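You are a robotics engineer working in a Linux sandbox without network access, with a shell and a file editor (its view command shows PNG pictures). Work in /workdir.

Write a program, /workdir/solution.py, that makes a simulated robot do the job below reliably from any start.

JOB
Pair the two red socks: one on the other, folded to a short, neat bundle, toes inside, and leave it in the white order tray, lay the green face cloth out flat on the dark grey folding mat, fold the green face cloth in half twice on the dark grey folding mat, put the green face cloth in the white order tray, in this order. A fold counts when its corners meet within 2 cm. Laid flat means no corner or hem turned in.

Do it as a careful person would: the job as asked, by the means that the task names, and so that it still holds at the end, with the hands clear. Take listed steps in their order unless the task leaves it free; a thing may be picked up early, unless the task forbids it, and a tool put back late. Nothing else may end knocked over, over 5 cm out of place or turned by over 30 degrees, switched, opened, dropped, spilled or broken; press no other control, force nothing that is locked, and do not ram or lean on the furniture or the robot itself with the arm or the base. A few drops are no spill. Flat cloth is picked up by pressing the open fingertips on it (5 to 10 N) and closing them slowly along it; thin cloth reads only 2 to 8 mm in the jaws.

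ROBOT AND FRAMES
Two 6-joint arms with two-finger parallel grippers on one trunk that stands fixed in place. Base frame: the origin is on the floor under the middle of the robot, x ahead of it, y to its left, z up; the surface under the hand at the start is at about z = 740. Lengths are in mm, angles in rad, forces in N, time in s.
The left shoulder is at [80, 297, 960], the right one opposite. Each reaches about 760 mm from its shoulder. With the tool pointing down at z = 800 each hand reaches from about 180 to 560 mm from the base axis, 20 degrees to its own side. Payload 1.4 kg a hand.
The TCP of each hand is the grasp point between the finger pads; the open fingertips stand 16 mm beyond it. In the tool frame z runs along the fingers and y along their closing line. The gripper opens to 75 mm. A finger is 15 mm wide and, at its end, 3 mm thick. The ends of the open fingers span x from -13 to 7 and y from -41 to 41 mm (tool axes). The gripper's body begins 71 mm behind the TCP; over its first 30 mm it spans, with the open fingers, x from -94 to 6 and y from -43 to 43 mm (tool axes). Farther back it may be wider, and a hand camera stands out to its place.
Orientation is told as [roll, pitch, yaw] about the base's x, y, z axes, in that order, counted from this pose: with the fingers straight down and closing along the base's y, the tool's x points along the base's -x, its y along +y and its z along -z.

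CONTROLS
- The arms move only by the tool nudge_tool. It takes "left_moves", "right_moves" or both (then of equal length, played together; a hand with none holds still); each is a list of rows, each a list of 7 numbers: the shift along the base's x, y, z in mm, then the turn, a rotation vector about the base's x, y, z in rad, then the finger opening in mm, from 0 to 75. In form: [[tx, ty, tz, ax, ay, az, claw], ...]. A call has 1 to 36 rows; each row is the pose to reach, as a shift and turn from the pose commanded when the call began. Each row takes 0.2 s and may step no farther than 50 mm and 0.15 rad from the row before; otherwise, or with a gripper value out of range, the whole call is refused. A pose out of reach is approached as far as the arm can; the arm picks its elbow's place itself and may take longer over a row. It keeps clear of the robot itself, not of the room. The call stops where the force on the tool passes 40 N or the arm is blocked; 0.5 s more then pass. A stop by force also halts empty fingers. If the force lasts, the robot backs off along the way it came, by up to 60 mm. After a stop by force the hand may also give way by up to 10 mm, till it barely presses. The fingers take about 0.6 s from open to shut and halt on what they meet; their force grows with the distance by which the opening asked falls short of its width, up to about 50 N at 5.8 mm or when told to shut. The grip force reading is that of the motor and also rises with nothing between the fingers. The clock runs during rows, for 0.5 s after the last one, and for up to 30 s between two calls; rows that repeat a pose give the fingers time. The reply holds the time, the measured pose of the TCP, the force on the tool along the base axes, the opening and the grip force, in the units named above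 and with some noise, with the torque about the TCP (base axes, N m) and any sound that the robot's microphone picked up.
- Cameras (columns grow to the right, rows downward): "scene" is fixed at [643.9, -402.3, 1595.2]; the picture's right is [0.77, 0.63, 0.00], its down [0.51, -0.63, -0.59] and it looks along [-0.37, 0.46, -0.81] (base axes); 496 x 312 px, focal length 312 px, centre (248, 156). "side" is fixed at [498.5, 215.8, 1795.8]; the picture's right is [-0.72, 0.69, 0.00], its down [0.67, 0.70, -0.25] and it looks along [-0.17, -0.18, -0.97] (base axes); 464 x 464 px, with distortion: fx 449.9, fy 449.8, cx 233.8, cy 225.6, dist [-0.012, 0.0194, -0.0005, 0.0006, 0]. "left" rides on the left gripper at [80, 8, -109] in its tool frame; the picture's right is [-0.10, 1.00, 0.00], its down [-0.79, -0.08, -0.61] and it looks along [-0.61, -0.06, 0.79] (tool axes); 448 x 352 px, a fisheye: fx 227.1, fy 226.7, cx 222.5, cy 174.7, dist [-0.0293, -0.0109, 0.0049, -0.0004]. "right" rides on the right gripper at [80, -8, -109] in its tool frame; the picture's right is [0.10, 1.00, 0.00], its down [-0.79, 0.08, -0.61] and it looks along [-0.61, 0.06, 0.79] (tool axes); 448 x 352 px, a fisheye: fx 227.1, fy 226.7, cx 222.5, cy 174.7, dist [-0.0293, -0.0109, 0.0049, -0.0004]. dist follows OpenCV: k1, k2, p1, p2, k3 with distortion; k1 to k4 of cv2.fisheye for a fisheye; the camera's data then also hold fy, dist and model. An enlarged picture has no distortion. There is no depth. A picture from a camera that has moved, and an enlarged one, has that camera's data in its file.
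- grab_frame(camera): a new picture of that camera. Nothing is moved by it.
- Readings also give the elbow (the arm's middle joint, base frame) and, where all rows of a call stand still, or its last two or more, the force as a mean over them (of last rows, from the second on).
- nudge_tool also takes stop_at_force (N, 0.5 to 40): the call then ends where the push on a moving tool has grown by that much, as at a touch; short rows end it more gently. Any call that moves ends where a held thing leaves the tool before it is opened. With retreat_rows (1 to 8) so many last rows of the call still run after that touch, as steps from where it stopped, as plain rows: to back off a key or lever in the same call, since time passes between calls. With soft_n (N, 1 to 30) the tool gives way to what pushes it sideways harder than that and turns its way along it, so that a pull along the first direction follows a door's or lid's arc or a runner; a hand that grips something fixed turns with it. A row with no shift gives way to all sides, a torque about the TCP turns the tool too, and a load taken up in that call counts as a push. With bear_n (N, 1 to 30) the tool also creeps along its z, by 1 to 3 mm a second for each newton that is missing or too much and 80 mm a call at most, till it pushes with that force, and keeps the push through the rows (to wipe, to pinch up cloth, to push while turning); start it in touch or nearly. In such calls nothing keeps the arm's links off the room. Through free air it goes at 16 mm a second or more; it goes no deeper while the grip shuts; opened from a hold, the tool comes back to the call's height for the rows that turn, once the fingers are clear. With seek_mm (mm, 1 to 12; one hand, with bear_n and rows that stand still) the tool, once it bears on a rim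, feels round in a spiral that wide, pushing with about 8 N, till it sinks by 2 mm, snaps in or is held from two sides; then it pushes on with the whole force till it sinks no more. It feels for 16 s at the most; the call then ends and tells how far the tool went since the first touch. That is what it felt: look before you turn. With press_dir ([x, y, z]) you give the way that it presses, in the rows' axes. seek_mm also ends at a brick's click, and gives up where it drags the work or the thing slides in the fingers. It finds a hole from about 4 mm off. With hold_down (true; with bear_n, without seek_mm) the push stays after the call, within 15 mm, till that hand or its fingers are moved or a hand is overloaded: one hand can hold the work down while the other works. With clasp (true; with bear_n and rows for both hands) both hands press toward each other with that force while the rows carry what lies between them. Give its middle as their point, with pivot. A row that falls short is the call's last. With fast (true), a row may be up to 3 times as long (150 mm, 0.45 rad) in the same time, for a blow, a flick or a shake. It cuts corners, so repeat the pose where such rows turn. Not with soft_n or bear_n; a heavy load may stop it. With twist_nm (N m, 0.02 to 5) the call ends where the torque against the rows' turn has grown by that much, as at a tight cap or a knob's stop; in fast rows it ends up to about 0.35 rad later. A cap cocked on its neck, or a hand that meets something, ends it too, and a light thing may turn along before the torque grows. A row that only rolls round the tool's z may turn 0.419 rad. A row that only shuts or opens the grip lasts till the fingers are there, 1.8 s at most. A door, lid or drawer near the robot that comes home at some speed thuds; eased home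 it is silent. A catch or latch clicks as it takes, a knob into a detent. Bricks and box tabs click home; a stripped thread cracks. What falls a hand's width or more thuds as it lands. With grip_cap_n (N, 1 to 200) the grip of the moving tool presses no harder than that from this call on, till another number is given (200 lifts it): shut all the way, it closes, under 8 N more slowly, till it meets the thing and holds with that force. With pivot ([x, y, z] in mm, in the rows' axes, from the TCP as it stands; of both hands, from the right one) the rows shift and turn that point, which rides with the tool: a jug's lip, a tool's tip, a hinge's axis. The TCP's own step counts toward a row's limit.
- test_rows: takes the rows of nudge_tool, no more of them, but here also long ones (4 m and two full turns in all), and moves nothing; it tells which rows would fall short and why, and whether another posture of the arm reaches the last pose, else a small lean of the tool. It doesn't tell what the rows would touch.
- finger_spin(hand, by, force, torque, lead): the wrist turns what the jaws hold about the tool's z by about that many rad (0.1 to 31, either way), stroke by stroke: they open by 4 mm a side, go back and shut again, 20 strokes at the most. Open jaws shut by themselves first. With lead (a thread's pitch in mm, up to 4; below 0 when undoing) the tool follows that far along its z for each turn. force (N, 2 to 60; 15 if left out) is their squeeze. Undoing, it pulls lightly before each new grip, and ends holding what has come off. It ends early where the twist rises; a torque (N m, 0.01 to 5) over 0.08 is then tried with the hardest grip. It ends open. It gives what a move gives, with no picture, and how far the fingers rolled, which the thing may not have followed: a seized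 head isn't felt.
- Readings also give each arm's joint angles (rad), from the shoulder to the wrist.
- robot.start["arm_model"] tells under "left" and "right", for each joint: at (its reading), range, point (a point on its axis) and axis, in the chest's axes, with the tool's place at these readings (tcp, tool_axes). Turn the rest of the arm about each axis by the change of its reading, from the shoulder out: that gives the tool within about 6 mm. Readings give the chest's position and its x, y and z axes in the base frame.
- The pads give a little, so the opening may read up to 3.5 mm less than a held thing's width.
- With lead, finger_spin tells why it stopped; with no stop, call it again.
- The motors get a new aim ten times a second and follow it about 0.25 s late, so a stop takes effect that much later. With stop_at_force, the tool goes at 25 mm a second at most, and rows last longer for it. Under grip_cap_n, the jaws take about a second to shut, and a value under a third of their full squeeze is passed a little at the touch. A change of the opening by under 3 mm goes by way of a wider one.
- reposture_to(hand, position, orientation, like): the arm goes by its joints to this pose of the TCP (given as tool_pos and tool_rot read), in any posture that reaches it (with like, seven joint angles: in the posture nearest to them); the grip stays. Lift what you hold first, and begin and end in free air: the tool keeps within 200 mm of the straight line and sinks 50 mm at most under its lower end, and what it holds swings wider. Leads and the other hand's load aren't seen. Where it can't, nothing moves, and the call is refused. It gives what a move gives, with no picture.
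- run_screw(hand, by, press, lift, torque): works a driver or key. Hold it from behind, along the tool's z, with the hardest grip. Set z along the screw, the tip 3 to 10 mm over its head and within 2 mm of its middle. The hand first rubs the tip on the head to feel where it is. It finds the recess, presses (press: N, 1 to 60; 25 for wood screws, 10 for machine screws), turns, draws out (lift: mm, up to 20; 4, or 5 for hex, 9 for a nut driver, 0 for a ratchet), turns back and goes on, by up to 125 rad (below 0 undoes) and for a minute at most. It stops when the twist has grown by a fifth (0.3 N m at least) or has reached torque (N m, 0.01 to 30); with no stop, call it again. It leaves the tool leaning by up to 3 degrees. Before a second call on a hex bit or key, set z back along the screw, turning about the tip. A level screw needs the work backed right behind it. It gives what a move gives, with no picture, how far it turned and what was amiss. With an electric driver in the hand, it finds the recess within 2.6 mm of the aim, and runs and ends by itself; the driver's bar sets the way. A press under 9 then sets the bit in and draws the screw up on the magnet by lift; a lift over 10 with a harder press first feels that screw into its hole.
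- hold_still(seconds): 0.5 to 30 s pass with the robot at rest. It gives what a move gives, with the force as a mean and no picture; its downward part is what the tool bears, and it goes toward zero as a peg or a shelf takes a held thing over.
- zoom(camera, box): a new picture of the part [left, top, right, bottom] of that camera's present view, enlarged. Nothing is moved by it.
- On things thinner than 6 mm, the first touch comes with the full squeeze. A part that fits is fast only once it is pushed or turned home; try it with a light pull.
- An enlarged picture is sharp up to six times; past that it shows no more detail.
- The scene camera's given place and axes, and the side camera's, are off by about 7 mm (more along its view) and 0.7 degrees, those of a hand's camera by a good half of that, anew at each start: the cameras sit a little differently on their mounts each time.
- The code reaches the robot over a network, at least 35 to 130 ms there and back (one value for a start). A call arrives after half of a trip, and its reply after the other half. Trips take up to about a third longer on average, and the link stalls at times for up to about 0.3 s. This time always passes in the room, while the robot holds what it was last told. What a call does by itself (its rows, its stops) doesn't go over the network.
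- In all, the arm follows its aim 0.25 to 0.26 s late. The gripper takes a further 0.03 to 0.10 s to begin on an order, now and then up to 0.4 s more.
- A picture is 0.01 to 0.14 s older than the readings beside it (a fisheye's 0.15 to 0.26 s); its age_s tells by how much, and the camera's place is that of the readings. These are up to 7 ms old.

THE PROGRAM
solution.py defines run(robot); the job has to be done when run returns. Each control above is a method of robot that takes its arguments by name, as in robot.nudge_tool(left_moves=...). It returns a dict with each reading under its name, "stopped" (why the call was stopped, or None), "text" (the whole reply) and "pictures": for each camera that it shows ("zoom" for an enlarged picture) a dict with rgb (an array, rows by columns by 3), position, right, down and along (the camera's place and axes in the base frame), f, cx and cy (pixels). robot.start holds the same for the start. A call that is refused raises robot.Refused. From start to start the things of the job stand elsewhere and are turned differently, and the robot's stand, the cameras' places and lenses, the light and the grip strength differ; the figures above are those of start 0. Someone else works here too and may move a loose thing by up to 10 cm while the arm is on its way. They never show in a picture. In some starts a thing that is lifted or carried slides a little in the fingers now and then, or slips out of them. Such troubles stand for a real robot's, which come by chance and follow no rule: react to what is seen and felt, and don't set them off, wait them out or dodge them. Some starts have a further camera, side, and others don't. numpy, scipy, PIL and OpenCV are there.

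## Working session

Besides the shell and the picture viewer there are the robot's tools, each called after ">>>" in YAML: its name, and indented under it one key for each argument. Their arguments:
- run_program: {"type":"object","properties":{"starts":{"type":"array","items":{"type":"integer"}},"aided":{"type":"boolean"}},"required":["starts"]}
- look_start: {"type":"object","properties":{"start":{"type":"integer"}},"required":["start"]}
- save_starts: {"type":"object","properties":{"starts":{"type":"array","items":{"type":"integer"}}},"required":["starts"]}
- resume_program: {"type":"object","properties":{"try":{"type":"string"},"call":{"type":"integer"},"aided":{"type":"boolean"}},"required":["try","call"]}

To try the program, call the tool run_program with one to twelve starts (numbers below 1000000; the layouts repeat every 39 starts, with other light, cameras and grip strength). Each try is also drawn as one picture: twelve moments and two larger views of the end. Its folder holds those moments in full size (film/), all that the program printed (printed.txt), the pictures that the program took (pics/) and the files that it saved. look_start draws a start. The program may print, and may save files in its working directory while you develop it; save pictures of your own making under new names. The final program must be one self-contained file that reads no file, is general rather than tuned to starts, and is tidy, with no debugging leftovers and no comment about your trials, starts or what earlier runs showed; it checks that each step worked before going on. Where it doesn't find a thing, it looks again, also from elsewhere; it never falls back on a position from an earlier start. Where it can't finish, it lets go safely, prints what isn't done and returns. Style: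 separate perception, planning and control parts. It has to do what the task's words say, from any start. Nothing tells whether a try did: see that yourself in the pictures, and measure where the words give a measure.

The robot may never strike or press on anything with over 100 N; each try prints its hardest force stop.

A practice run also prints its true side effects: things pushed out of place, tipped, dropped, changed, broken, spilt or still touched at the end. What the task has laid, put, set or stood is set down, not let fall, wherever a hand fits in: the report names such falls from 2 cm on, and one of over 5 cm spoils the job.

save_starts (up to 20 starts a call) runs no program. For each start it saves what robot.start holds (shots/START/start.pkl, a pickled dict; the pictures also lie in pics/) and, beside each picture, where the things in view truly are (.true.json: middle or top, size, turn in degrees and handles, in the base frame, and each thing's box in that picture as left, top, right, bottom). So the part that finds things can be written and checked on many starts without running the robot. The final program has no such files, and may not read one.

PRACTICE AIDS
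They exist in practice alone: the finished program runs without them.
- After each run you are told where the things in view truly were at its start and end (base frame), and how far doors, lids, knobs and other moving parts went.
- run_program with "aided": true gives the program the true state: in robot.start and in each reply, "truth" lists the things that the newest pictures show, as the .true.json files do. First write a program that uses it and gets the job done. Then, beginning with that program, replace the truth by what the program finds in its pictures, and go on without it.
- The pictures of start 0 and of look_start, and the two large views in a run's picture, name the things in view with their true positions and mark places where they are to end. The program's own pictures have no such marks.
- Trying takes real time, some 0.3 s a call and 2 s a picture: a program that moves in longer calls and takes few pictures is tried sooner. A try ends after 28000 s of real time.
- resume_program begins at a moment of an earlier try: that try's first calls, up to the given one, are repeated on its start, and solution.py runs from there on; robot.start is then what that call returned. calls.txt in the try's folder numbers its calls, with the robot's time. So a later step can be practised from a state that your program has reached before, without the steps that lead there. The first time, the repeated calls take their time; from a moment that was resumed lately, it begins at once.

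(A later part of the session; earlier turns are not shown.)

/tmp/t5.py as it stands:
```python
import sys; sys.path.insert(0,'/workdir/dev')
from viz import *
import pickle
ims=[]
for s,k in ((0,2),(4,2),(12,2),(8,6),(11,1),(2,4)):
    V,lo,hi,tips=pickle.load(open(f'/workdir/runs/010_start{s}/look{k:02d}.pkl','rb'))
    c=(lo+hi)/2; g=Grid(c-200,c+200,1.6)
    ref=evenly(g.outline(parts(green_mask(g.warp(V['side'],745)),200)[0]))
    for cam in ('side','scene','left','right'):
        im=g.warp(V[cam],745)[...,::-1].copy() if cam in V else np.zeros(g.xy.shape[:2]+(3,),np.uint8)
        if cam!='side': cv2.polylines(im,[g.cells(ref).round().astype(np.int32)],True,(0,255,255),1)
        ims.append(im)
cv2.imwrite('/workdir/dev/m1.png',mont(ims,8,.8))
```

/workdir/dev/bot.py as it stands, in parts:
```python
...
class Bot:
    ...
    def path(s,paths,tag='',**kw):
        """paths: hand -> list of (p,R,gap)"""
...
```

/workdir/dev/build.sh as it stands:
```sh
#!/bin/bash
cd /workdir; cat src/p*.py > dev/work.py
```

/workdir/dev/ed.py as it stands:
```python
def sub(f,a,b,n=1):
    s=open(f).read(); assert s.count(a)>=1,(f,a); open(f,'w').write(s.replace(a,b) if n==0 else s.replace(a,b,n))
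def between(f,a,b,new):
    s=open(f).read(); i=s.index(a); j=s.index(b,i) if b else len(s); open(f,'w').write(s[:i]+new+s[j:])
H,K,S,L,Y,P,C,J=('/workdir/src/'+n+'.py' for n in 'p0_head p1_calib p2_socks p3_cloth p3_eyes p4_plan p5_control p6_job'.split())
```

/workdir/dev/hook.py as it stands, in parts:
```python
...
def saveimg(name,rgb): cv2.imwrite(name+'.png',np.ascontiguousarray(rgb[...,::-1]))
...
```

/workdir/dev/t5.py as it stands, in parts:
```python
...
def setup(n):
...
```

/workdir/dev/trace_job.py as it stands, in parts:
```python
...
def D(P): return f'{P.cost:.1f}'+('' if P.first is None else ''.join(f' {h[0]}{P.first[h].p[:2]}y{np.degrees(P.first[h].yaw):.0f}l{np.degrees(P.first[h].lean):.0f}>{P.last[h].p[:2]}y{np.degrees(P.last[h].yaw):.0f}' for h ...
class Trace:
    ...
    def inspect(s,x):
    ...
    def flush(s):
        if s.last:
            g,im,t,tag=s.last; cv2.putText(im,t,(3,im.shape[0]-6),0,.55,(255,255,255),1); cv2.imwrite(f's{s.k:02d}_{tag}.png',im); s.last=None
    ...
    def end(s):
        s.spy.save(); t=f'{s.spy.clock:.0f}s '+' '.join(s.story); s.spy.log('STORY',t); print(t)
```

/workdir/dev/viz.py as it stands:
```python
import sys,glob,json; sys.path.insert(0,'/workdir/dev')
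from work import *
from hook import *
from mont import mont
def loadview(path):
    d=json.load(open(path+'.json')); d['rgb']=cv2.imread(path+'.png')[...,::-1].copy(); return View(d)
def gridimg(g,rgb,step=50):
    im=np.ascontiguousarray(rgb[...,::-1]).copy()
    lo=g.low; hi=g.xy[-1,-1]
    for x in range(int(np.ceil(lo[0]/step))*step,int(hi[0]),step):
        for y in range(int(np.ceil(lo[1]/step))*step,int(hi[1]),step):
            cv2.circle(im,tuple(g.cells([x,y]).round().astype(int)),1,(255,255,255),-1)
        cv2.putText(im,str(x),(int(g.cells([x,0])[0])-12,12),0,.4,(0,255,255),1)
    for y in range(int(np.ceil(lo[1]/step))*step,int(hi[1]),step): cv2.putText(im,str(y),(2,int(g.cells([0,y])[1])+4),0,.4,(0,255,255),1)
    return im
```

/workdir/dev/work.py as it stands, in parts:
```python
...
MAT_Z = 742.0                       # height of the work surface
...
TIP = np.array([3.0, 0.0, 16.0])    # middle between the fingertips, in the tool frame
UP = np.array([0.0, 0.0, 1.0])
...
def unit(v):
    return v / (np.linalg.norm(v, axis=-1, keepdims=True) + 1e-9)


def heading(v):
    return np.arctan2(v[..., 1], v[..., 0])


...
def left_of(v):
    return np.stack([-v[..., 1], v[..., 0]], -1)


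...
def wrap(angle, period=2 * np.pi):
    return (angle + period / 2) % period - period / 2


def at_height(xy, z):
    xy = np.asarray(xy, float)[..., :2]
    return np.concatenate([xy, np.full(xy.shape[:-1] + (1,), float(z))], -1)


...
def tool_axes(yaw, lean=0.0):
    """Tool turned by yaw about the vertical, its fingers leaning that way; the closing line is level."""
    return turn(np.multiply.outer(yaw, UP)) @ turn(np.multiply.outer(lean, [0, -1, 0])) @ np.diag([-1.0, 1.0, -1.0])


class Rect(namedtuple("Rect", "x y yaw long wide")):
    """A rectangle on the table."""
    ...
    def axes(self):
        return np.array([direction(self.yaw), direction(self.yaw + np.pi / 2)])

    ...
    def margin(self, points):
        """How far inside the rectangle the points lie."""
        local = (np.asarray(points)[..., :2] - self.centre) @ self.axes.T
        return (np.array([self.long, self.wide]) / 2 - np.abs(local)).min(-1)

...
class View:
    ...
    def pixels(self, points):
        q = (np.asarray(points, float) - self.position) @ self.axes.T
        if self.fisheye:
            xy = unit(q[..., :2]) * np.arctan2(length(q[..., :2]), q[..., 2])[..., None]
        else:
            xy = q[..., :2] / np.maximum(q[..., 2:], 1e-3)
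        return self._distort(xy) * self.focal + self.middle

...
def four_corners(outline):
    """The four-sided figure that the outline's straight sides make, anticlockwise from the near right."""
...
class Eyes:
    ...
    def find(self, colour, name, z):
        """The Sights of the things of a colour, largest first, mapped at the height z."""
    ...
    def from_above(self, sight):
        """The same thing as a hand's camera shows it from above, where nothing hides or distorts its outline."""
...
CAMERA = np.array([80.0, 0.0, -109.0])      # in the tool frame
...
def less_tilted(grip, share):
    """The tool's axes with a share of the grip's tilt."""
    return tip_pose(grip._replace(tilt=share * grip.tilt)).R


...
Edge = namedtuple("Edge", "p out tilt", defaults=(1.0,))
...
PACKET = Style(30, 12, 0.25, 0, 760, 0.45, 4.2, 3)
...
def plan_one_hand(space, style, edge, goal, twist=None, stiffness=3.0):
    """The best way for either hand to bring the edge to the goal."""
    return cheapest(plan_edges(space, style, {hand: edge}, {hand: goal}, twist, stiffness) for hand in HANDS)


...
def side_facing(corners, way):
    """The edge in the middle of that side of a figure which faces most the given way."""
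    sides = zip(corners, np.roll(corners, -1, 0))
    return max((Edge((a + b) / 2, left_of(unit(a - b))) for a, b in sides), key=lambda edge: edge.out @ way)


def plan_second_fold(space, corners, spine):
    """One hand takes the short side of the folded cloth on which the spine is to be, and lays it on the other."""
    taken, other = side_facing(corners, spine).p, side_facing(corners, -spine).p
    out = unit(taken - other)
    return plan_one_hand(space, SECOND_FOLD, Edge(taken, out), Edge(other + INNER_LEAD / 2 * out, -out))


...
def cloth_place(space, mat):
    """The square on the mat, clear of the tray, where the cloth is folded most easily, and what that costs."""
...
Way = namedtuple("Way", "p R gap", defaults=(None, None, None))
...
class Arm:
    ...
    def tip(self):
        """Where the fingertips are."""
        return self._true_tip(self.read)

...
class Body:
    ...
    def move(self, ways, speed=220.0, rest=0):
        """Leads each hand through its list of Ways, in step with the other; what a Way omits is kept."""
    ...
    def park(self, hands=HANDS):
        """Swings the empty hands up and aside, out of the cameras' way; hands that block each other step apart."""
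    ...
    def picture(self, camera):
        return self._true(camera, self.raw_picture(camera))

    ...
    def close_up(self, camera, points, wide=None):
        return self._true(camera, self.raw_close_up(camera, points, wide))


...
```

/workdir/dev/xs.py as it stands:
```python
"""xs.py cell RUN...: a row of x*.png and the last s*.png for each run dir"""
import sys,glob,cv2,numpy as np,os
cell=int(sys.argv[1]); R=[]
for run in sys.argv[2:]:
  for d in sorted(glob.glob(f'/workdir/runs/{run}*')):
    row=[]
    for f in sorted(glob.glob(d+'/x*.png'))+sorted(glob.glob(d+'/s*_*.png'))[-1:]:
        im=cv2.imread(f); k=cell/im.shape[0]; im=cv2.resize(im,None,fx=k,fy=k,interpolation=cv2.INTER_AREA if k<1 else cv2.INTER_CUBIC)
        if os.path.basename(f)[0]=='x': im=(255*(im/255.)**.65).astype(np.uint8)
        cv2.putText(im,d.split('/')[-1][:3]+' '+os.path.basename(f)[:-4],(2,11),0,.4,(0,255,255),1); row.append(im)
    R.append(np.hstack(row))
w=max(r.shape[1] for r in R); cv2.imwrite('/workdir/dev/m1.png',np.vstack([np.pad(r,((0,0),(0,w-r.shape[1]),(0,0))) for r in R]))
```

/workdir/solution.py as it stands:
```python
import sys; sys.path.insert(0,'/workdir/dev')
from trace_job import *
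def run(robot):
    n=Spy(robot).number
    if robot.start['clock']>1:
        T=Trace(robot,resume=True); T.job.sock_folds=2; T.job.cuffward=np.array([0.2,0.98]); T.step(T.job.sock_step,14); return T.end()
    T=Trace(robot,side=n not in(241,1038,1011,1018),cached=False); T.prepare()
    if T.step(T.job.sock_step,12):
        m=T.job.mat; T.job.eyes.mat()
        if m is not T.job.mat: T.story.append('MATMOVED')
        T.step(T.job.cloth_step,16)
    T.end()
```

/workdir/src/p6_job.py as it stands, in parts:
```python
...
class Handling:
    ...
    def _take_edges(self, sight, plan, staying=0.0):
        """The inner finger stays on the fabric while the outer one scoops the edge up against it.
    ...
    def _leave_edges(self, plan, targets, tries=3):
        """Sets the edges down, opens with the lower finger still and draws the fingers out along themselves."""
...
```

```bash
cd /workdir && cat src/p1_calib.py
```

```text
# ======================================================================================
# Perception: colours, the mat, and calibration against it
# ======================================================================================

def colours(rgb, blur=0.7):
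    """Redness and yellowness (log ratios, so shade has no say) and brightness."""
    image = cv2.GaussianBlur(rgb.astype(np.float32), (0, 0), blur) + 3
    r, g, b = np.log(image).transpose(2, 0, 1)
    return r - g, (r + g) / 2 - b, image.mean(2)


def red_mask(rgb):
    redness, _, bright = colours(rgb)
    return (redness > 0.33) & (bright > 22)


def green_mask(rgb):
    redness, yellowness, bright = colours(rgb)
    return (redness < -0.31) & (yellowness > 0.45 * redness - 0.05) & (bright > 12)


def parts(mask, least):
    """Connected parts of a mask with at least so many cells, largest first."""
    count, labels, stats, _ = cv2.connectedComponentsWithStats(mask.astype(np.uint8), connectivity=4)
    order = sorted(range(1, count), key=lambda i: -stats[i, cv2.CC_STAT_AREA])
    return [labels == i for i in order if stats[i, cv2.CC_STAT_AREA] >= least]


def opened(mask, size):
    disc = cv2.getStructuringElement(cv2.MORPH_ELLIPSE, (size, size))
    return cv2.morphologyEx(mask.astype(np.uint8), cv2.MORPH_OPEN, disc) > 0


def grown(mask, size):
    return cv2.dilate(mask.astype(np.uint8), cv2.getStructuringElement(cv2.MORPH_ELLIPSE, (size, size))) > 0


BENCH = Grid((100, -600), (900, 700), 2.0)


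def against_bench(view, z):
    """A map of the colours at a height, as they differ from the bench's: the yellowest of the large light surfaces."""
    redness, yellowness, bright = colours(BENCH.warp(view, z), 0.8)
    bench = (bright > 70) & (np.abs(redness - 0.04) < 0.2)
    if bench.sum() < 2000:
        return redness, yellowness, 0 * bright + 1e-3
    bench &= np.abs(yellowness - np.percentile(yellowness[bench], 75, method="lower")) < 0.07
    return (redness - np.median(redness[bench]), yellowness - np.median(yellowness[bench]),
            bright / np.median(bright[bench]))


def is_bench(redness, yellowness, bright):
    return (np.abs(redness) < 0.1) & (np.abs(yellowness) < 0.07) & (bright > 0.5)


def best_rect(size, yaws, area, rim=None, doubt=0.0):
    """The score and the rectangle of a size that has most of the area inside it, least around it, and the rim on it."""
    reach = BENCH.cell * np.ceil((np.hypot(*size) / 2 + 20) / BENCH.cell)
    around, best = Grid((-reach, -reach), (reach + 1, reach + 1), BENCH.cell), (-np.inf, None)
    for yaw in yaws:
        depth = Rect(0, 0, yaw, *size).margin(around.xy)
        inside, outside, edge = depth > 0, (depth < -2) & (depth > -16), np.exp(-((depth - 3) / 3) ** 2)
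        score = cv2.filter2D(area, -1, inside / inside.sum() - 0.6 * outside / outside.sum(), borderType=0) - doubt
        if rim is not None:
            score += cv2.filter2D(rim, -1, 3 * edge / edge.sum(), borderType=0)
        if score.max() > best[0]:
            best = (score.max(), Rect(*BENCH.xy.reshape(-1, 2)[score.argmax()], yaw, *size))
    return best


def find_tray(view, last=None):
    """The tray's rim: a bright line round a white area on the yellow bench.

    Near the place where it was last seen, the tray is also found when a good part of it is hidden.
    """
    redness, yellowness, bright = against_bench(view, MAT_Z + TRAY_HEIGHT - 2)
    white = (yellowness < -0.1) & (np.abs(redness + 0.04) < 0.14) & (bright > 0.9)
    line = np.minimum(cv2.morphologyEx(np.log(bright), cv2.MORPH_TOPHAT, np.ones((9, 9))), 0.3) * (bright > 0.8)
    moved = length(BENCH.xy - last.centre) if last else 0
    score, tray = best_rect(TRAY_SIZE, np.arange(-0.6, 0.61, 0.015),
                            white.astype(np.float32) - is_bench(redness, yellowness, bright), line,
                            0.05 * (1 - np.exp(-(moved / 12) ** 2)) + (moved > 130))
    return tray if score > (0.5 if last else 0.9) else None


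def find_mat(view):
    """The dark grey rectangle on the bench, roughly. Socks may lie on it, and an arm may hide a part of it."""
    redness, yellowness, bright = against_bench(view, MAT_Z)
    grey = (np.abs(yellowness + 0.35) < 0.13) & (np.abs(redness + 0.15) < 0.12) & (bright > 0.36) & (bright < 0.72)
    covered = grey | red_mask(BENCH.warp(view, MAT_Z))
    score, mat = best_rect(MAT_SIZE, np.arange(-0.4, 0.41, 0.025),
                           covered.astype(np.float32) - is_bench(redness, yellowness, bright))
    return mat if score > 0.65 else None


def mat_edges(view, mat, reach=45):
    """Pixels on the mat's edges near where they are expected, as (edge number, pixels)."""
    redness, yellowness, bright = colours(view.rgb)
    image = view.rgb.astype(np.float32)
    warmth = cv2.GaussianBlur(image[..., :2].mean(2) - image[..., 2], (0, 0), 0.6)
    across, found = np.arange(-reach, reach + 0.1, 0.5), []
    for number, (a, b) in enumerate(zip(mat.corners, np.roll(mat.corners, -1, 0))):
        along = np.arange(4, length(b - a) - 3, 4.0)
        points = at_height(a + along[:, None, None] * unit(b - a) - across[:, None] * left_of(unit(b - a)), MAT_Z)
        (red_in, red_out), (yellow_in, yellow_out), (bright_in, bright_out) = (
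            (values[:, :-20], values[:, 20:]) for values in
            (view.sample(channel, points) for channel in (redness, yellowness, bright)))
        like_edge = (yellow_out - yellow_in > 0.2) & (np.abs(red_out - 0.04) < 0.2) & (np.abs(red_in + 0.12) < 0.18)
        like_edge &= (bright_in > 0.38 * bright_out) & (bright_in < 0.8 * bright_out)
        slope = ndimage.gaussian_filter1d(view.sample(warmth, points), 3, axis=1, order=1)[:, 10:-10]
        slope = np.nan_to_num(np.where(like_edge, slope, 0))
        rows = np.nonzero(slope.max(1) > 1)[0]
        if len(rows) < 15:
            continue
        columns = slope[rows].argmax(1) + 10
        straight = on_one_line(along[rows], across[columns], 1.2)
        if straight.sum() >= 15:
            found.append((number, view.pixels(points[rows, columns][straight])))
    return found


def on_one_line(x, y, tolerance):
    """The largest set of points on one gently sloping line."""
    best = np.zeros(len(x), bool)
    for slope in np.arange(-0.2, 0.2, 0.004):
        rest = y - slope * x
        near = np.abs(rest[:, None] - rest) < tolerance
        best = max(best, near[near.sum(1).argmax()], key=np.sum)
    return best


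def edge_misses(view, edges, mat):
    """How far off the mat's edges their pixels fall, for each edge."""
    corners = mat.corners
    return [(view.on_plane(pixels, MAT_Z) - corners[number]) @ left_of(unit(corners[(number + 1) % 4] - corners[number]))
            for number, pixels in edges]


def squared_up(close, wide, mat):
    """A close view, corrected as much as it takes to put the mat in its place in the wide view from the same spot."""
    edges = mat_edges(wide, mat, 30)

    def moved(view, x):
        return view.placed(view.position + 5 * x[:3], view.axes @ turn(0.012 * x[3:]))

    def misses(x):
        return np.concatenate([x] + [off / np.sqrt(0.3 * len(off)) for off in edge_misses(moved(wide, x), edges, mat)])

    return moved(close, least_squares(misses, np.zeros(6), loss="soft_l1").x)


def finger_end(sign, gap):
    return np.array([5.3, sign * (gap / 2 + 2.3), 16.0])


def find_fingertips(view, tool, gap):
    """Where the dark fingertips show in their hand's picture, as (side, pixel)."""
    bright, found = cv2.GaussianBlur(view.rgb.max(2).astype(np.float32), (0, 0), 0.5), []
    for sign in (-1, 1):
        x, y = np.round(view.pixels(tool.p + tool.R @ finger_end(sign, gap))).astype(int) - [24, 22]
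        window = bright[y:y + 62, x:x + 48]
        dark, behind = np.percentile(window, 6), np.median(window[:10])
        if behind < 1.8 * dark:
            continue
        finger = cv2.resize(window, None, fx=4, fy=4) < (dark + min(behind, 2.8 * dark)) / 2
        rows, columns = np.nonzero(parts(finger, 1)[0])
        end = rows < rows.min() + 8
        if rows.min() > 0 and np.ptp(columns[end]) < 32:
            found.append((sign, (np.array([columns[end].mean(), rows.min()]) + 0.5) / 4 - 0.5 + [x, y]))
    return found


Shot = namedtuple("Shot", "camera view tool jacobian tips gap", defaults=(None, None, (), 0))


class Calibration:
    """How far the cameras and the hands truly are from where they are said to be.

    A fixed camera has a shift and a turn. A hand has an offset for each joint, a shift and a turn of the
    whole arm, and a shift and a turn of its camera on the gripper. Straight ahead of its shoulder,
    the hand may be turned by some degrees but is never far out of place.
    """

    FIXED_SPREAD = np.repeat([6.0, 0.009], 3)
    HAND_SPREAD = np.r_[0.007, 0.012, 0.012, 0.06, 0.025, 0.04, np.repeat([5.0, 0.005, 4.0, 0.005], 3)]

    def __init__(self, cameras, chains, mat):
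        self.mat = mat
        self.spread = {name: self.HAND_SPREAD if name in HANDS else self.FIXED_SPREAD for name in cameras}
        self.error = {name: 0 * spread for name, spread in self.spread.items()}
        self.ahead = {hand: chain.jacobian(Pose(at_height(chain.base + [320, 0, 0], 880), tool_axes(0.0)))[:3]
                      for hand, chain in chains.items()}

    def arm_shift(self, hand):
        return self.error[hand][6:9] - self.ahead[hand] @ self.error[hand][:6]

    def tool_error(self, hand, jacobian):
        change = jacobian @ self.error[hand][:6]
        return change[:3] + self.arm_shift(hand), turn(change[3:] + self.error[hand][9:12])

    def true_tool(self, hand, read, jacobian):
        shift, twist = self.tool_error(hand, jacobian)
        return Pose(read.p + shift, twist @ read.R)

    def true_view(self, camera, view, tool=None, jacobian=None):
        error = self.error[camera]
        if camera not in HANDS:
            return view.placed(view.position + error[:3], view.axes @ turn(error[3:]))
        true = self.true_tool(camera, tool, jacobian)
        mount = tool.R.T @ (view.position - tool.p) + error[12:15]
        return view.placed(true.p + true.R @ mount, view.axes @ tool.R @ turn(error[15:]) @ true.R.T)

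    def _view(self, shot):
        return self.true_view(shot.camera, shot.view, shot.tool, shot.jacobian)

    def _misses(self, shot, edges):
        view = self._view(shot)
        misses = [off / np.sqrt(len(off) * (0.6 if shot.camera in HANDS else 0.2))
                  for off in edge_misses(view, edges, self.mat)]
        for sign, pixel in shot.tips:
            true = self.true_tool(shot.camera, shot.tool, shot.jacobian)
            misses.append((view.pixels(true.p + true.R @ finger_end(sign, shot.gap)) - pixel) / 2)
        return misses

    def fit(self, shots):
        """Fits all errors and the mat to the mat's edges and the fingertips in the shots, in ever finer rounds."""
        names, mat = list(self.spread), np.array(self.mat)
        splits = np.cumsum([len(self.spread[name]) for name in names])
        x = np.zeros(splits[-1] + 5)

        def misses(guess, found):
            *errors, change = np.split(guess, splits)
            self.error = {name: error * self.spread[name] for name, error in zip(names, errors)}
            self.mat = Rect(*(mat + change * [50, 50, 0.2, 50, 50]))
            return np.concatenate([guess] + [miss for seen in zip(shots, found) for miss in self._misses(*seen)])

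        for reach, tolerated in ((60, 8.0), (35, 2.0), (20, 0.5)):
            edges = [mat_edges(self._view(shot), self.mat, reach) for shot in shots]

            def outliers_lightly(squares):
                soft = 1 + squares / tolerated
                rho = np.array([tolerated * np.log(soft), 1 / soft, -1 / soft ** 2 / tolerated])
                rho[:, :len(x)] = [squares[:len(x)], np.ones(len(x)), np.zeros(len(x))]
                return rho

            x = least_squares(misses, x, loss=outliers_lightly, max_nfev=12, args=(edges,)).x
            misses(x, edges)
```

```bash
cd /workdir && cat dev/t5.py | head -30; cat > dev/t11.py <<'E'
import sys; sys.path.insert(0,'/workdir/dev')
from t5 import *
def go(n):
    sp,mat,tray,S,socks=setup(n); pl,ease=cloth_place(sp,mat); q=pl._replace(long=286,wide=286).corners
    half=np.array([q[0],q[:2].mean(0),q[2:].mean(0),q[3]]); left=unit(q[3]-q[0]); t=''
    for way in(left,-left):
        P=plan_second_fold(sp,half,way); t+=f' {P.cost:.1f}{"".join(P.first or "-")[:1]}'
    r=Rect(*(pl.centre-70*pl.axes[0]-70*pl.axes[1]),pl.yaw,142,146); edge=side_facing(r.corners,left); t+=' pk'
    for inset in(26,32):
        goal=Edge(tray.centre+[-75,tray.wide/2-inset]@tray.axes,tray.axes[1]); P=plan_one_hand(sp,PACKET,edge,goal,wrap(heading(goal.out)-heading(edge.out)))
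        t+=f' {P.cost:.1f}'+(f'(b{P.style.back:.2f} y{np.degrees(P.last["left"].yaw):.0f} l{np.degrees(P.last["left"].lean):.0f})' if P.first and 'left' in P.first else '')
    print(n,'mat',mat.centre,'tray',tray.centre,f'{np.degrees(tray.yaw):.0f}','place',pl.centre-mat.centre,f'{ease:.1f} f2 L/R'+t,'dx',round(goal.p[0]-edge.p[0]),flush=True)
for n in map(int,sys.argv[1].split(',')): go(n)
E
(python dev/t11.py $(seq -s, 0 19) > /tmp/a.txt &  python dev/t11.py $(seq -s, 20 38) > /tmp/b.txt; wait); cat /tmp/a.txt /tmp/b.txt
```

```text
import sys; sys.path.insert(0,'/workdir/dev')
from work import *
import work as W
import pickle,time,json,glob
np.set_printoptions(precision=0,suppress=True,linewidth=200)
def setup(n):
    st=pickle.load(open(f'/workdir/shots/{n}/start.pkl','rb'))
    T=json.load(open(glob.glob(f'/workdir/shots/{n}/**/*side.true.json',recursive=True)[0])); T=T if isinstance(T,list) else T['things']
    t=[t for t in T if t['name']=='white order tray' and 'top' in t][0]; tray=Rect(*t['top'][:2],wrap(np.radians(t['yaw']-90),np.pi),340,210)
    t=[t for t in T if 'mat' in t['name']][0]; c=t.get('top') or t.get('middle'); mat=Rect(*c[:2],0,390,330)
    sp=Space({h:Kinematics(st['arm_model'][h],np.array(st['chest position'])) for h in HANDS}); sp.tray=tray
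    for cam in('side','scene'):
        g=Grid(mat.centre-260,mat.centre+260,1.); top=g.warp(View(st['pictures'][cam]),749); S=[Sight(g,top,m,749,red_mask) for m in parts(opened(red_mask(top),3),3000)]
        socks=[read_sock(s) for s in S]
        if len(S)==2 and all(map(is_flat_sock,S,socks)): break
    o=np.argsort([s.heel[0] for s in socks])
    return sp,mat,tray,[S[k] for k in o],[socks[k] for k in o]
if __name__=='__main__':
  for n in map(int,sys.argv[1].split(',')):
    sp,mat,tray,S,socks=setup(n)
    print(n,mat.centre,[(s.toe,s.cuff,round(tray.margin(s.cuff))) for s in socks])
    e=sock_ends(socks[0])[0]; ch=sp.chains['right']
    for yaw in (heading(e.out)+np.pi/2,wrap(heading(e.out)-np.pi/2)):
      for tilt in (0.1,-0.1,-0.3):
        out=''
        for lean in (-0.5,-0.35,-0.2,0,0.2):
            tool=tool_at(tip_pose(Grip(at_height(e.p-5*e.out,742),wrap(yaw),lean,tilted(e.out,tilt))))
            _,sl,roll=ch.solve(tool); b=ch.balls(tool)
            out+=f' | s{sl:.2f} r{ch.most_roll-abs(roll):.2f} o{sp._off_robot(b):.0f}'
        print('  ',round(np.degrees(wrap(yaw))),tilt,out)
0 mat [350. 130.] tray [390. 399.] 7 place [ 50. -24.] 1.0 f2 L/R 0.6l 0.2l pk 0.3(b0.45 y5 l4) 0.2(b0.45 y5 l4) dx -23
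1 mat [500. -70.] tray [500. 215.] 0 place [-52.   0.] 1.4 f2 L/R 0.2r 0.8r pk 0.3(b0.45 y0 l4) 0.2(b0.45 y0 l4) dx 47
2 mat [450. -20.] tray [450. 265.] 0 place [-46.   0.] 0.9 f2 L/R 0.3r 0.6l pk 0.3(b0.45 y0 l4) 0.2(b0.45 y0 l4) dx 41
3 mat [350.  80.] tray [431. 366.] 1 place [50.  0.] 0.8 f2 L/R 0.9l 0.2l pk 0.3(b0.45 y0 l4) 0.2(b0.45 y0 l4) dx 25
4 mat [400.  80.] tray [654. 323.] -5 place [ -4. -24.] 0.8 f2 L/R 1.0r 0.0l pk 0.6(b0.45 y-5 l24) 0.5(b0.45 y-5 l24) dx 260
5 mat [500.  30.] tray [564. 317.] 3 place [-52.  -8.] 1.3 f2 L/R 0.5r 0.3l pk 0.4(b0.45 y0 l8) 0.2(b0.45 y0 l8) dx 107
6 mat [450.  80.] tray [450. 365.] 0 place [-34.   0.] 0.9 f2 L/R 0.8l 0.2l pk 0.3(b0.45 y0 l4) 0.2(b0.45 y0 l4) dx 29
7 mat [350.  80.] tray [350. 365.] 0 place [50.  0.] 0.8 f2 L/R 0.9l 0.2l pk 0.4(b0.45 y0 l-4) 0.3(b0.45 y0 l-4) dx -55
8 mat [500. -20.] tray [500. 265.] 0 place [-52.  -8.] 1.3 f2 L/R 0.2r 0.6l pk 0.3(b0.45 y0 l4) 0.2(b0.45 y0 l4) dx 47
9 mat [500.  80.] tray [500. 365.] 0 place [-52.   0.] 1.4 f2 L/R 0.7l 0.2l pk 0.3(b0.45 y0 l4) 0.2(b0.45 y0 l4) dx 47
10 mat [450. -20.] tray [450. 265.] 0 place [-46.   0.] 0.9 f2 L/R 0.3r 0.6l pk 0.3(b0.45 y0 l4) 0.2(b0.45 y0 l4) dx 41
11 mat [450. 130.] tray [559. 441.] 1 place [-34.   0.] 0.8 f2 L/R 0.3l 0.1l pk 0.4(b0.45 y0 l16) 0.3(b0.45 y0 l12) dx 137
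12 mat [500. 130.] tray [500. 415.] 0 place [-52.  -8.] 1.4 f2 L/R 0.4l 0.2l pk 0.4(b0.45 y0 l8) 0.2(b0.45 y0 l8) dx 47
13 mat [450.  80.] tray [450. 365.] 0 place [-34.   0.] 0.9 f2 L/R 0.8l 0.2l pk 0.3(b0.45 y0 l4) 0.2(b0.45 y0 l4) dx 29
14 mat [400. 130.] tray [400. 415.] 0 place [14.  0.] 0.9 f2 L/R 0.4l 0.2l pk 0.3(b0.45 y0 l4) 0.2(b0.45 y0 l4) dx -19
15 mat [400.  80.] tray [491. 373.] 8 place [ 20. -16.] 0.8 f2 L/R 0.8r 0.2l pk 0.3(b0.45 y5 l4) 0.2(b0.45 y5 l4) dx 57
16 mat [450. -20.] tray [450. 265.] 0 place [-46.   0.] 0.9 f2 L/R 0.3r 0.6l pk 0.3(b0.45 y0 l4) 0.2(b0.45 y0 l4) dx 41
17 mat [500.  30.] tray [500. 315.] 0 place [-52.   0.] 1.4 f2 L/R 0.6r 0.3l pk 0.3(b0.45 y0 l4) 0.2(b0.45 y0 l4) dx 47
18 mat [500.  30.] tray [500. 315.] 0 place [-52.   0.] 1.4 f2 L/R 0.6r 0.3l pk 0.3(b0.45 y0 l4) 0.2(b0.45 y0 l4) dx 47
19 mat [500.  30.] tray [500. 315.] 0 place [-52.   0.] 1.4 f2 L/R 0.6r 0.3l pk 0.3(b0.45 y0 l4) 0.2(b0.45 y0 l4) dx 47
20 mat [350. -70.] tray [402. 217.] -2 place [50.  0.] 0.9 f2 L/R 0.1r 0.8r pk 0.3(b0.45 y-5 l4) 0.2(b0.45 y-5 l4) dx 0
21 mat [350. -70.] tray [498. 227.] 1 place [50.  0.] 0.8 f2 L/R 0.1r 0.8r pk 0.3(b0.45 y0 l4) 0.2(b0.45 y0 l4) dx 92
22 mat [500. 130.] tray [526. 402.] 2 place [-52. -16.] 1.4 f2 L/R 0.5l 0.2l pk 0.4(b0.45 y0 l8) 0.2(b0.45 y0 l8) dx 70
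23 mat [450.  30.] tray [450. 315.] 0 place [-40.   0.] 0.9 f2 L/R 0.5r 0.2l pk 0.3(b0.45 y0 l4) 0.2(b0.45 y0 l4) dx 35
24 mat [400. -20.] tray [414. 241.] -4 place [ -4. -24.] 0.9 f2 L/R 0.2r 1.1l pk 0.3(b0.45 y-5 l4) 0.2(b0.45 y-5 l4) dx 18
25 mat [450. 130.] tray [450. 415.] 0 place [-34.   0.] 0.9 f2 L/R 0.4l 0.2l pk 0.3(b0.45 y0 l4) 0.2(b0.45 y0 l4) dx 29
26 mat [450.  80.] tray [450. 365.] 0 place [-34.   0.] 0.9 f2 L/R 0.8l 0.2l pk 0.3(b0.45 y0 l4) 0.2(b0.45 y0 l4) dx 29
27 mat [450.  80.] tray [450. 365.] 0 place [-34.   0.] 0.9 f2 L/R 0.8l 0.2l pk 0.3(b0.45 y0 l4) 0.2(b0.45 y0 l4) dx 29
28 mat [500.  30.] tray [500. 315.] 0 place [-52.   0.] 1.4 f2 L/R 0.6r 0.3l pk 0.3(b0.45 y0 l4) 0.2(b0.45 y0 l4) dx 47
29 mat [500. -70.] tray [500. 215.] 0 place [-52.   0.] 1.4 f2 L/R 0.2r 0.8r pk 0.3(b0.45 y0 l4) 0.2(b0.45 y0 l4) dx 47
30 mat [400. -20.] tray [400. 265.] 0 place [8. 0.] 0.9 f2 L/R 0.3r 0.6l pk 0.3(b0.45 y0 l4) 0.2(b0.45 y0 l4) dx -13
31 mat [450. 130.] tray [450. 415.] 0 place [-34.   0.] 0.9 f2 L/R 0.4l 0.2l pk 0.3(b0.45 y0 l4) 0.2(b0.45 y0 l4) dx 29
32 mat [350.  80.] tray [405. 348.] 2 place [ 50. -16.] 0.9 f2 L/R 1.0r 0.2l pk 0.3(b0.45 y0 l4) 0.2(b0.45 y0 l4) dx -3
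33 mat [400.  80.] tray [400. 365.] 0 place [14.  0.] 0.9 f2 L/R 0.8l 0.2l pk 0.3(b0.45 y0 l4) 0.2(b0.45 y0 l4) dx -19
34 mat [400.  80.] tray [400. 365.] 0 place [14.  0.] 0.9 f2 L/R 0.8l 0.2l pk 0.3(b0.45 y0 l4) 0.2(b0.45 y0 l4) dx -19
35 mat [450. -20.] tray [450. 265.] 0 place [-46.   0.] 0.9 f2 L/R 0.3r 0.6l pk 0.3(b0.45 y0 l4) 0.2(b0.45 y0 l4) dx 41
36 mat [500. -70.] tray [500. 215.] 0 place [-52.   0.] 1.4 f2 L/R 0.2r 0.8r pk 0.3(b0.45 y0 l4) 0.2(b0.45 y0 l4) dx 47
37 mat [500. -20.] tray [500. 265.] 0 place [-52.  -8.] 1.3 f2 L/R 0.2r 0.6l pk 0.3(b0.45 y0 l4) 0.2(b0.45 y0 l4) dx 47
38 mat [350. 130.] tray [350. 415.] 0 place [50.  0.] 1.0 f2 L/R 0.5l 0.2l pk 0.3(b0.45 y0 l4) 0.2(b0.45 y0 l4) dx -55
```

```bash
cd /workdir && grep -n "DO stow\|DO f2\|== LOOK" runs/044_start1015/log.txt runs/044_start1011/log.txt | cut -c1-170 | grep -B3 "DO stow" | tail -12; python - <<'E'
import sys; sys.path.insert(0,'/workdir/dev')
from ed import *
between('/workdir/dev/trace_job.py','    def inspect(s,x):','    def wrap(s,name)','''    def inspect(s,x):
        job,b=s.job,s.b; tray=job.space.tray
        if tray.margin(x.centre)<0: return
        q=four_corners(x.outline); way=unit(-tray.axes[1]-0.8*tray.axes[0]); c=q[(q@way).argmax()]; look=c-15*way; side=left_of(way)
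        R=tool_axes(heading(-way),0.15); lens=at_height(look+100*way,915); tip=lens-R@CAMERA+R@TIP
        with suppress(Setback): b.move({'left':[Way(tip+70*UP,R,75),Way(tip)]},rest=3)
        box=np.array([[*(look+u*side+v*way),z] for u in(-90,90) for v in(-70,25) for z in(742,760)])
        v=b.close_up('left',box,b.picture('left')); b.park(['left'])
        u,w=np.meshgrid(np.arange(-90,90,1/2.5),np.arange(-70,25,1/2.5)); pts=at_height(look+u[...,None]*side+w[...,None]*way,750); uv=v.pixels(pts).astype(np.float32)
        im=cv2.remap(v.rgb,uv[...,0],uv[...,1],cv2.INTER_CUBIC); im[-6:,::25]=255; saveimg(f'i{s.k:02d}_tray',im); saveimg(f'xz',im)
''')
E
cat > dev/sol_stow.py <<'E'
import sys; sys.path.insert(0,'/workdir/dev')
from trace_job import *
def variant():
    L=open('/workdir/dev/variants').read().strip().split('\n'); open('/workdir/dev/variants','w').write('\n'.join(L[1:]+L[:1])); return L[0]
def run(robot):
    v=variant(); print(v); v=eval(f'dict({v})'); path,inset,hang,snaps=v.pop('path'),v.pop('inset',28),v.pop('hang',0),v.pop('snaps',1); style=W.PACKET._replace(**v)
    T=Trace(robot,resume=True); job,b,Hd=T.job,T.b,T.job.handling; tray=job.eyes.tray(); job.folds=2; job.spine=np.array([0,1.])
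    sight=job.eyes.find(green_mask,'cloth',MAT_Z+7)[0]; sight=job.eyes.from_above(sight); edge=side_facing(four_corners(sight.outline),job.spine)
    goal=Edge(tray.centre+[-75,tray.wide/2-inset]@tray.axes,tray.axes[1])
    plan=plan_one_hand(job.space,style,edge,goal,wrap(heading(goal.out)-heading(edge.out))); print(D(plan))
    first,last=plan.first['left'],plan.last['left']; n=[0]
    def snap():
        n[0]+=1; p=b.arms['left'].tip.p
        c=b.close_up('scene',np.array([[p[0]+x,p[1]+y,z] for x in(-95,95) for y in(-130,50) for z in(742,p[2]+10)])); saveimg(f'x{n[0]}',c.rgb)
    def at(a,z): return at_height(last.p[:2]-a*goal.out,MAT_Z+z)
    Hd._take_edges(sight,plan); print('gap',b.arms['left'].opening)
    if hang: b.move({'left':[Way(at_height(first.p,900))]},speed=130)
    ways=[Way(at(a,z),less_tilted(last,t)) for a,z,t in path]
    if snaps:
        for way in ways:
            b.move({'left':[way]},speed=110,rest=1); print(b.arms['left'].tip.p-way.p,end=''); snap()
    else: b.move({'left':ways},speed=110,rest=1)
    Hd._leave_edges(plan,{'left':last.p})
    x=job.eyes.from_above(job.eyes.find(green_mask,'cloth',MAT_Z+7)[0]); print('local',(x.centre-tray.centre)@tray.axes.T,'tray moved',job.eyes.tray().centre-tray.centre); T.flush(); T.end()
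E
cat > dev/variants <<'E'
path=[(220,105,.3),(146,110,.3),(90,92,.5),(40,58,.8),(0,26,1)]
E
bash dev/build.sh; cp dev/sol_stow.py solution.py
```

```text
runs/044_start1015/log.txt:228:== LOOK 12 call 253 140 140 151 147 t7 d1615 m-9 y-2 at [ 365.5 -143.9] tray [498. 216.]
runs/044_start1015/log.txt:232:== DO stow 0.3 l[370.5 -99.1]y-5l8>[388. 216.]y85 edges l[372.6 -69.2]>[358. 216.]
--
runs/044_start1011/log.txt:25:== LOOK 2 call 37 [a22.3 290x129 s310] at [434.2 -67.2] tray [496. 210.]
runs/044_start1011/log.txt:44:== LOOK 3 call 57 [a15.5 206x100 s201] at [454.5 -40.8] tray [496. 210.]
runs/044_start1011/log.txt:63:== LOOK 4 call 77 [a9.8 120x102 s111] at [443.1 -90.6] tray [496. 210.]
runs/044_start1011/log.txt:67:== DO stow 0.4 l[ 438.3 -101.6]y-25l28>[579.6 210. ]y-95 edges l[ 424.1 -139. ]>[539.6 210. ]
--
runs/044_start1011/log.txt:184:== LOOK 10 call 207 141 285 141 281 t4 d581 m-5 y1 at [368.9 -75.7] tray [496. 212.]
runs/044_start1011/log.txt:190:== DO f2 0.1 r[371.6  42.3]y0l12>[ 374.5 -192.6]y0 edges r[371.4  64.3]>[ 373.7 -219.6]
runs/044_start1011/log.txt:206:== LOOK 11 call 229 138 143 153 159 t7 d1939 m-14 y5 at [ 367.4 -143.5] tray [496. 212.]
runs/044_start1011/log.txt:210:== DO stow 0.3 l[ 370.1 -105.6]y0l8>[386. 212.]y85 edges l[370.1 -75.6]>[356. 212.]
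```

```bash
cd /workdir && sed -n 200,208p runs/044_start1011/log.txt | cut -c1-150; sed -n 222,232p runs/044_start1011/calls.txt | cut -c1-120
```

```text
#222 [379|1460] nudge  R3 [377.4  41.8 773.4] Fz=0.0 g=3.6/57
#223 [382|1478] nudge  R14 [ 384.3 -196.   773.2] Fz=2.7 g=3.6/56
#224 [383|1482] nudge  R1 [ 381.2 -193.8  763.1] Fz=3.8 g=3.6/56
close_in r [ 3.  -3.9 11.2] > [-0.  -1.7  1.1]
#225 [384|1490] nudge  R5 [ 372.8 -211.   802.8] Fz=-3.5 g=30.3/0
#226 [387|1493] nudge  R11 [ 262.5 -495.9  932.8] Fz=-2.4 g=39.2/0
== LOOK 11 call 229 138 143 153 159 t7 d1939 m-14 y5 at [ 367.4 -143.5] tray [496. 212.]
#231 [393|1504] nudge  R17 [ 366.8 -192.3  896. ] Fz=2.3 g=39.2/0
#234 [397|1511] nudge  R16 [ 256.8 -494.3  933.1] Fz=-2.1 g=39.2/0
222 378.6 s nudge_tool
223 382.0 s nudge_tool
224 382.7 s nudge_tool
225 384.3 s nudge_tool
226 387.1 s nudge_tool
227 387.1 s grab_frame
228 389.0 s grab_frame
229 389.0 s zoom
230 389.1 s zoom
231 393.1 s nudge_tool
232 393.1 s grab_frame
```

>>> resume_program:
  try: "044_start1011"
  call: 226

```text
start 1011: the program ran to its end; ended at 439 s after 44 calls; force stops 0; side effects: none; picture: runs/045_start1011/film.png
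truly, at the start (base frame, mm): white order tray top [500.0, 215.0, 744.0], turned 90.0 degrees; red sock middle [437.0, -70.0, 746.0]; red sock middle [587.0, -90.0, 746.0]; green face cloth middle [524.0, -359.0, 760.0]; dark grey folding mat top [500.0, -70.0, 742.0], turned 90.0 degrees; white order tray middle [500.0, 215.0, 760.0], turned -90.0 degrees; brown folding box lid flap middle [480.0, -557.0, 741.0], turned to 0.0 degrees (shut 90.0, open 0.0)
truly, at the end (base frame, mm): white order tray top [500.0, 215.0, 744.0], turned 90.0 degrees; red sock middle [597.0, 232.0, 759.0]; red sock middle [589.0, 233.0, 758.0]; green face cloth middle [410.0, 223.0, 756.0]; dark grey folding mat top [500.0, -70.0, 742.0], turned 90.0 degrees; brown folding box left lid wing middle [378.0, -647.0, 741.0], turned to 0.0 degrees (shut 90.0, open 0.0); brown folding box lid flap middle [480.0, -557.0, 741.0], turned to 0.0 degrees (shut 90.0, open 0.0); brown folding box lid middle [480.0, -650.0, 741.0], turned to 0.0 degrees (shut 90.0, open 0.0); brown folding box left back ear middle [367.0, -749.0, 741.0], turned to 0.0 degrees (shut 90.0, open 0.0); blue t-shirt middle [554.0, 620.0, 742.0]; brown folding box back wall middle [480.0, -748.0, 741.0], turned to -0.0 degrees (shut 90.0, open 0.0); brown folding box right lid wing middle [582.0, -647.0, 741.0], turned to 0.0 degrees (shut 90.0, open 0.0); white order tray middle [500.0, 215.0, 760.0], turned -90.0 degrees; brown folding box left side middle [367.0, -852.0, 741.0], turned to -0.0 degrees (shut 90.0, open 0.0)
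truly, parts that move: brown folding box lid flap turns from 90 (shut) to 0 (open) degrees: 0 at the start, 0 to 0 on the way, 0 at the end; brown folding box left lid wing turns from 90 (shut) to 0 (open) degrees: 0 at the start, 0 to 0 on the way, 0 at the end; brown folding box lid turns from 90 (shut) to 0 (open) degrees: 0 at the start, 0 to 0 on the way, 0 at the end; brown folding box left back ear turns from 90 (shut) to 0 (open) degrees: 0 at the start, 0 to 0 on the way, 0 at the end; brown folding box back wall turns from 90 (shut) to 0 (open) degrees: -0 at the start, -0 to -0 on the way, -0 at the end; brown folding box right lid wing turns from 90 (shut) to 0 (open) degrees: 0 at the start, 0 to 0 on the way, 0 at the end; brown folding box left side turns from 90 (shut) to 0 (open) degrees: -0 at the start, -0 to -0 on the way, -0 at the end; brown folding box right back ear turns from 90 (shut) to 0 (open) degrees: 0 at the start, 0 to 0 on the way, 0 at the end
path=[(220,105,.3),(146,110,.3),(90,92,.5),(40,58,.8),(0,26,1)]
0.3 l[ 369.9 -105.9]y0l8>[419. 261.]y0
gap 7.1
[  0.2  -0.1 -13. ][-1.9  1.4 -9.8][ -3.5   4.6 -10.1][3.3 6.4 5.5][-1.8  5.8  2.7]local [-84.5   8.2] tray moved [0. 0.]
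439s
```

```bash
cd /workdir; python dev/xs.py 250 045
```

```text
(no output)
```

View /workdir/dev/m1.png

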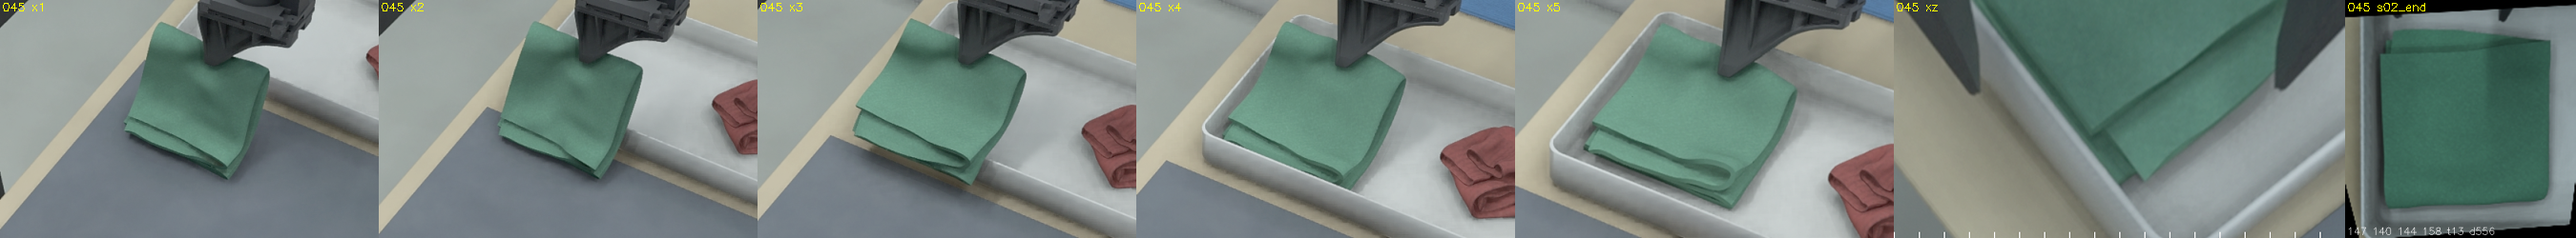

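```bash
cd /workdir && cat dev/mont.py; python dev/mont.py 450 runs/045_start1011/s01*.png runs/045_start1011/s02_end.png runs/045_start1011/x5.png runs/045_start1011/xz.png; cat dev/ab.py; python dev/ab.py 044 | cut -c1-200
```

```text
"""mont.py height files...: a row of pictures"""
import sys,cv2,numpy as np,os
h=int(sys.argv[1]); per=int(os.environ.get('PER',99)); R=[]
for f in sys.argv[2:]:
    im=cv2.imread(f); k=h/im.shape[0]; im=cv2.resize(im,None,fx=k,fy=k,interpolation=cv2.INTER_AREA if k<1 else cv2.INTER_CUBIC)[:h]; cv2.putText(im,os.path.basename(f)[:-4],(2,12),0,.45,(0,255,255),1); R.append(im)
rows=[np.hstack(R[i:i+per]) for i in range(0,len(R),per)]; w=max(r.shape[1] for r in rows)
cv2.imwrite('/workdir/dev/m1.png',np.vstack([np.pad(r,((0,0),(0,w-r.shape[1]),(0,0))) for r in rows]))
import sys,glob
for d in sorted(sum((glob.glob(f'/workdir/runs/{r}_start*') for r in sys.argv[1:]),[])):
    out=[]; L=open(d+'/log.txt').read().split('\n'); tag=None
    for l in L:
        if l.startswith('== DO'): tag=l.split()[2]
        if l.startswith('== ABOVE') and l[9].isdigit() and tag in('f1','f2','stow'): out.append(tag+' '+' '.join(l.split()[2:7]))
    print(d.split('start')[-1],' | '.join(out[-4:]))
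1000 f1 141 292 140 285 t4 | f2 148 144 144 158 t10 | stow 143 153 160 144 t13
1002 f1 142 292 145 282 t3 | f2 145 142 147 154 t10 | stow 143 153 160 140 t12
1003 f1 280 274 277 283 t6 | f1 141 294 141 282 t4 | f2 140 143 139 160 t11 | stow 141 146 165 142 t14
1004 f1 273 271 275 278 t4 | f1 273 272 274 279 t4 | f1 273 271 273 279 t4 | f1 167 289 143 278 t8
1006 f1 140 289 139 284 t4 | f2 146 142 143 155 t10 | stow 157 140 143 153 t13
1011 f1 139 288 141 287 t3 | f2 141 141 144 160 t10 | stow 152 149 145 145 t17
1014 f1 140 293 144 289 t10 | f2 150 146 143 152 t5 | stow 150 153 157 146 t12
1015 f1 137 291 142 291 t8 | f2 138 148 146 153 t4 | stow 156 145 136 130 t10
1018 f1 148 293 139 289 t16 | f2 142 143 150 154 t10 | stow 140 143 162 133 t16 | stow 137 138 170 137 t15
1036 f1 142 295 140 288 t5 | f2 142 143 141 157 t7 | stow 145 156 159 142 t13
1038 f1 278 279 276 277 t6 | f1 143 291 144 277 t5 | f2 167 167 170 204 t21
241 f1 142 290 141 291 t8 | f2 143 141 142 151 t5 | stow 158 146 134 147 t19
```

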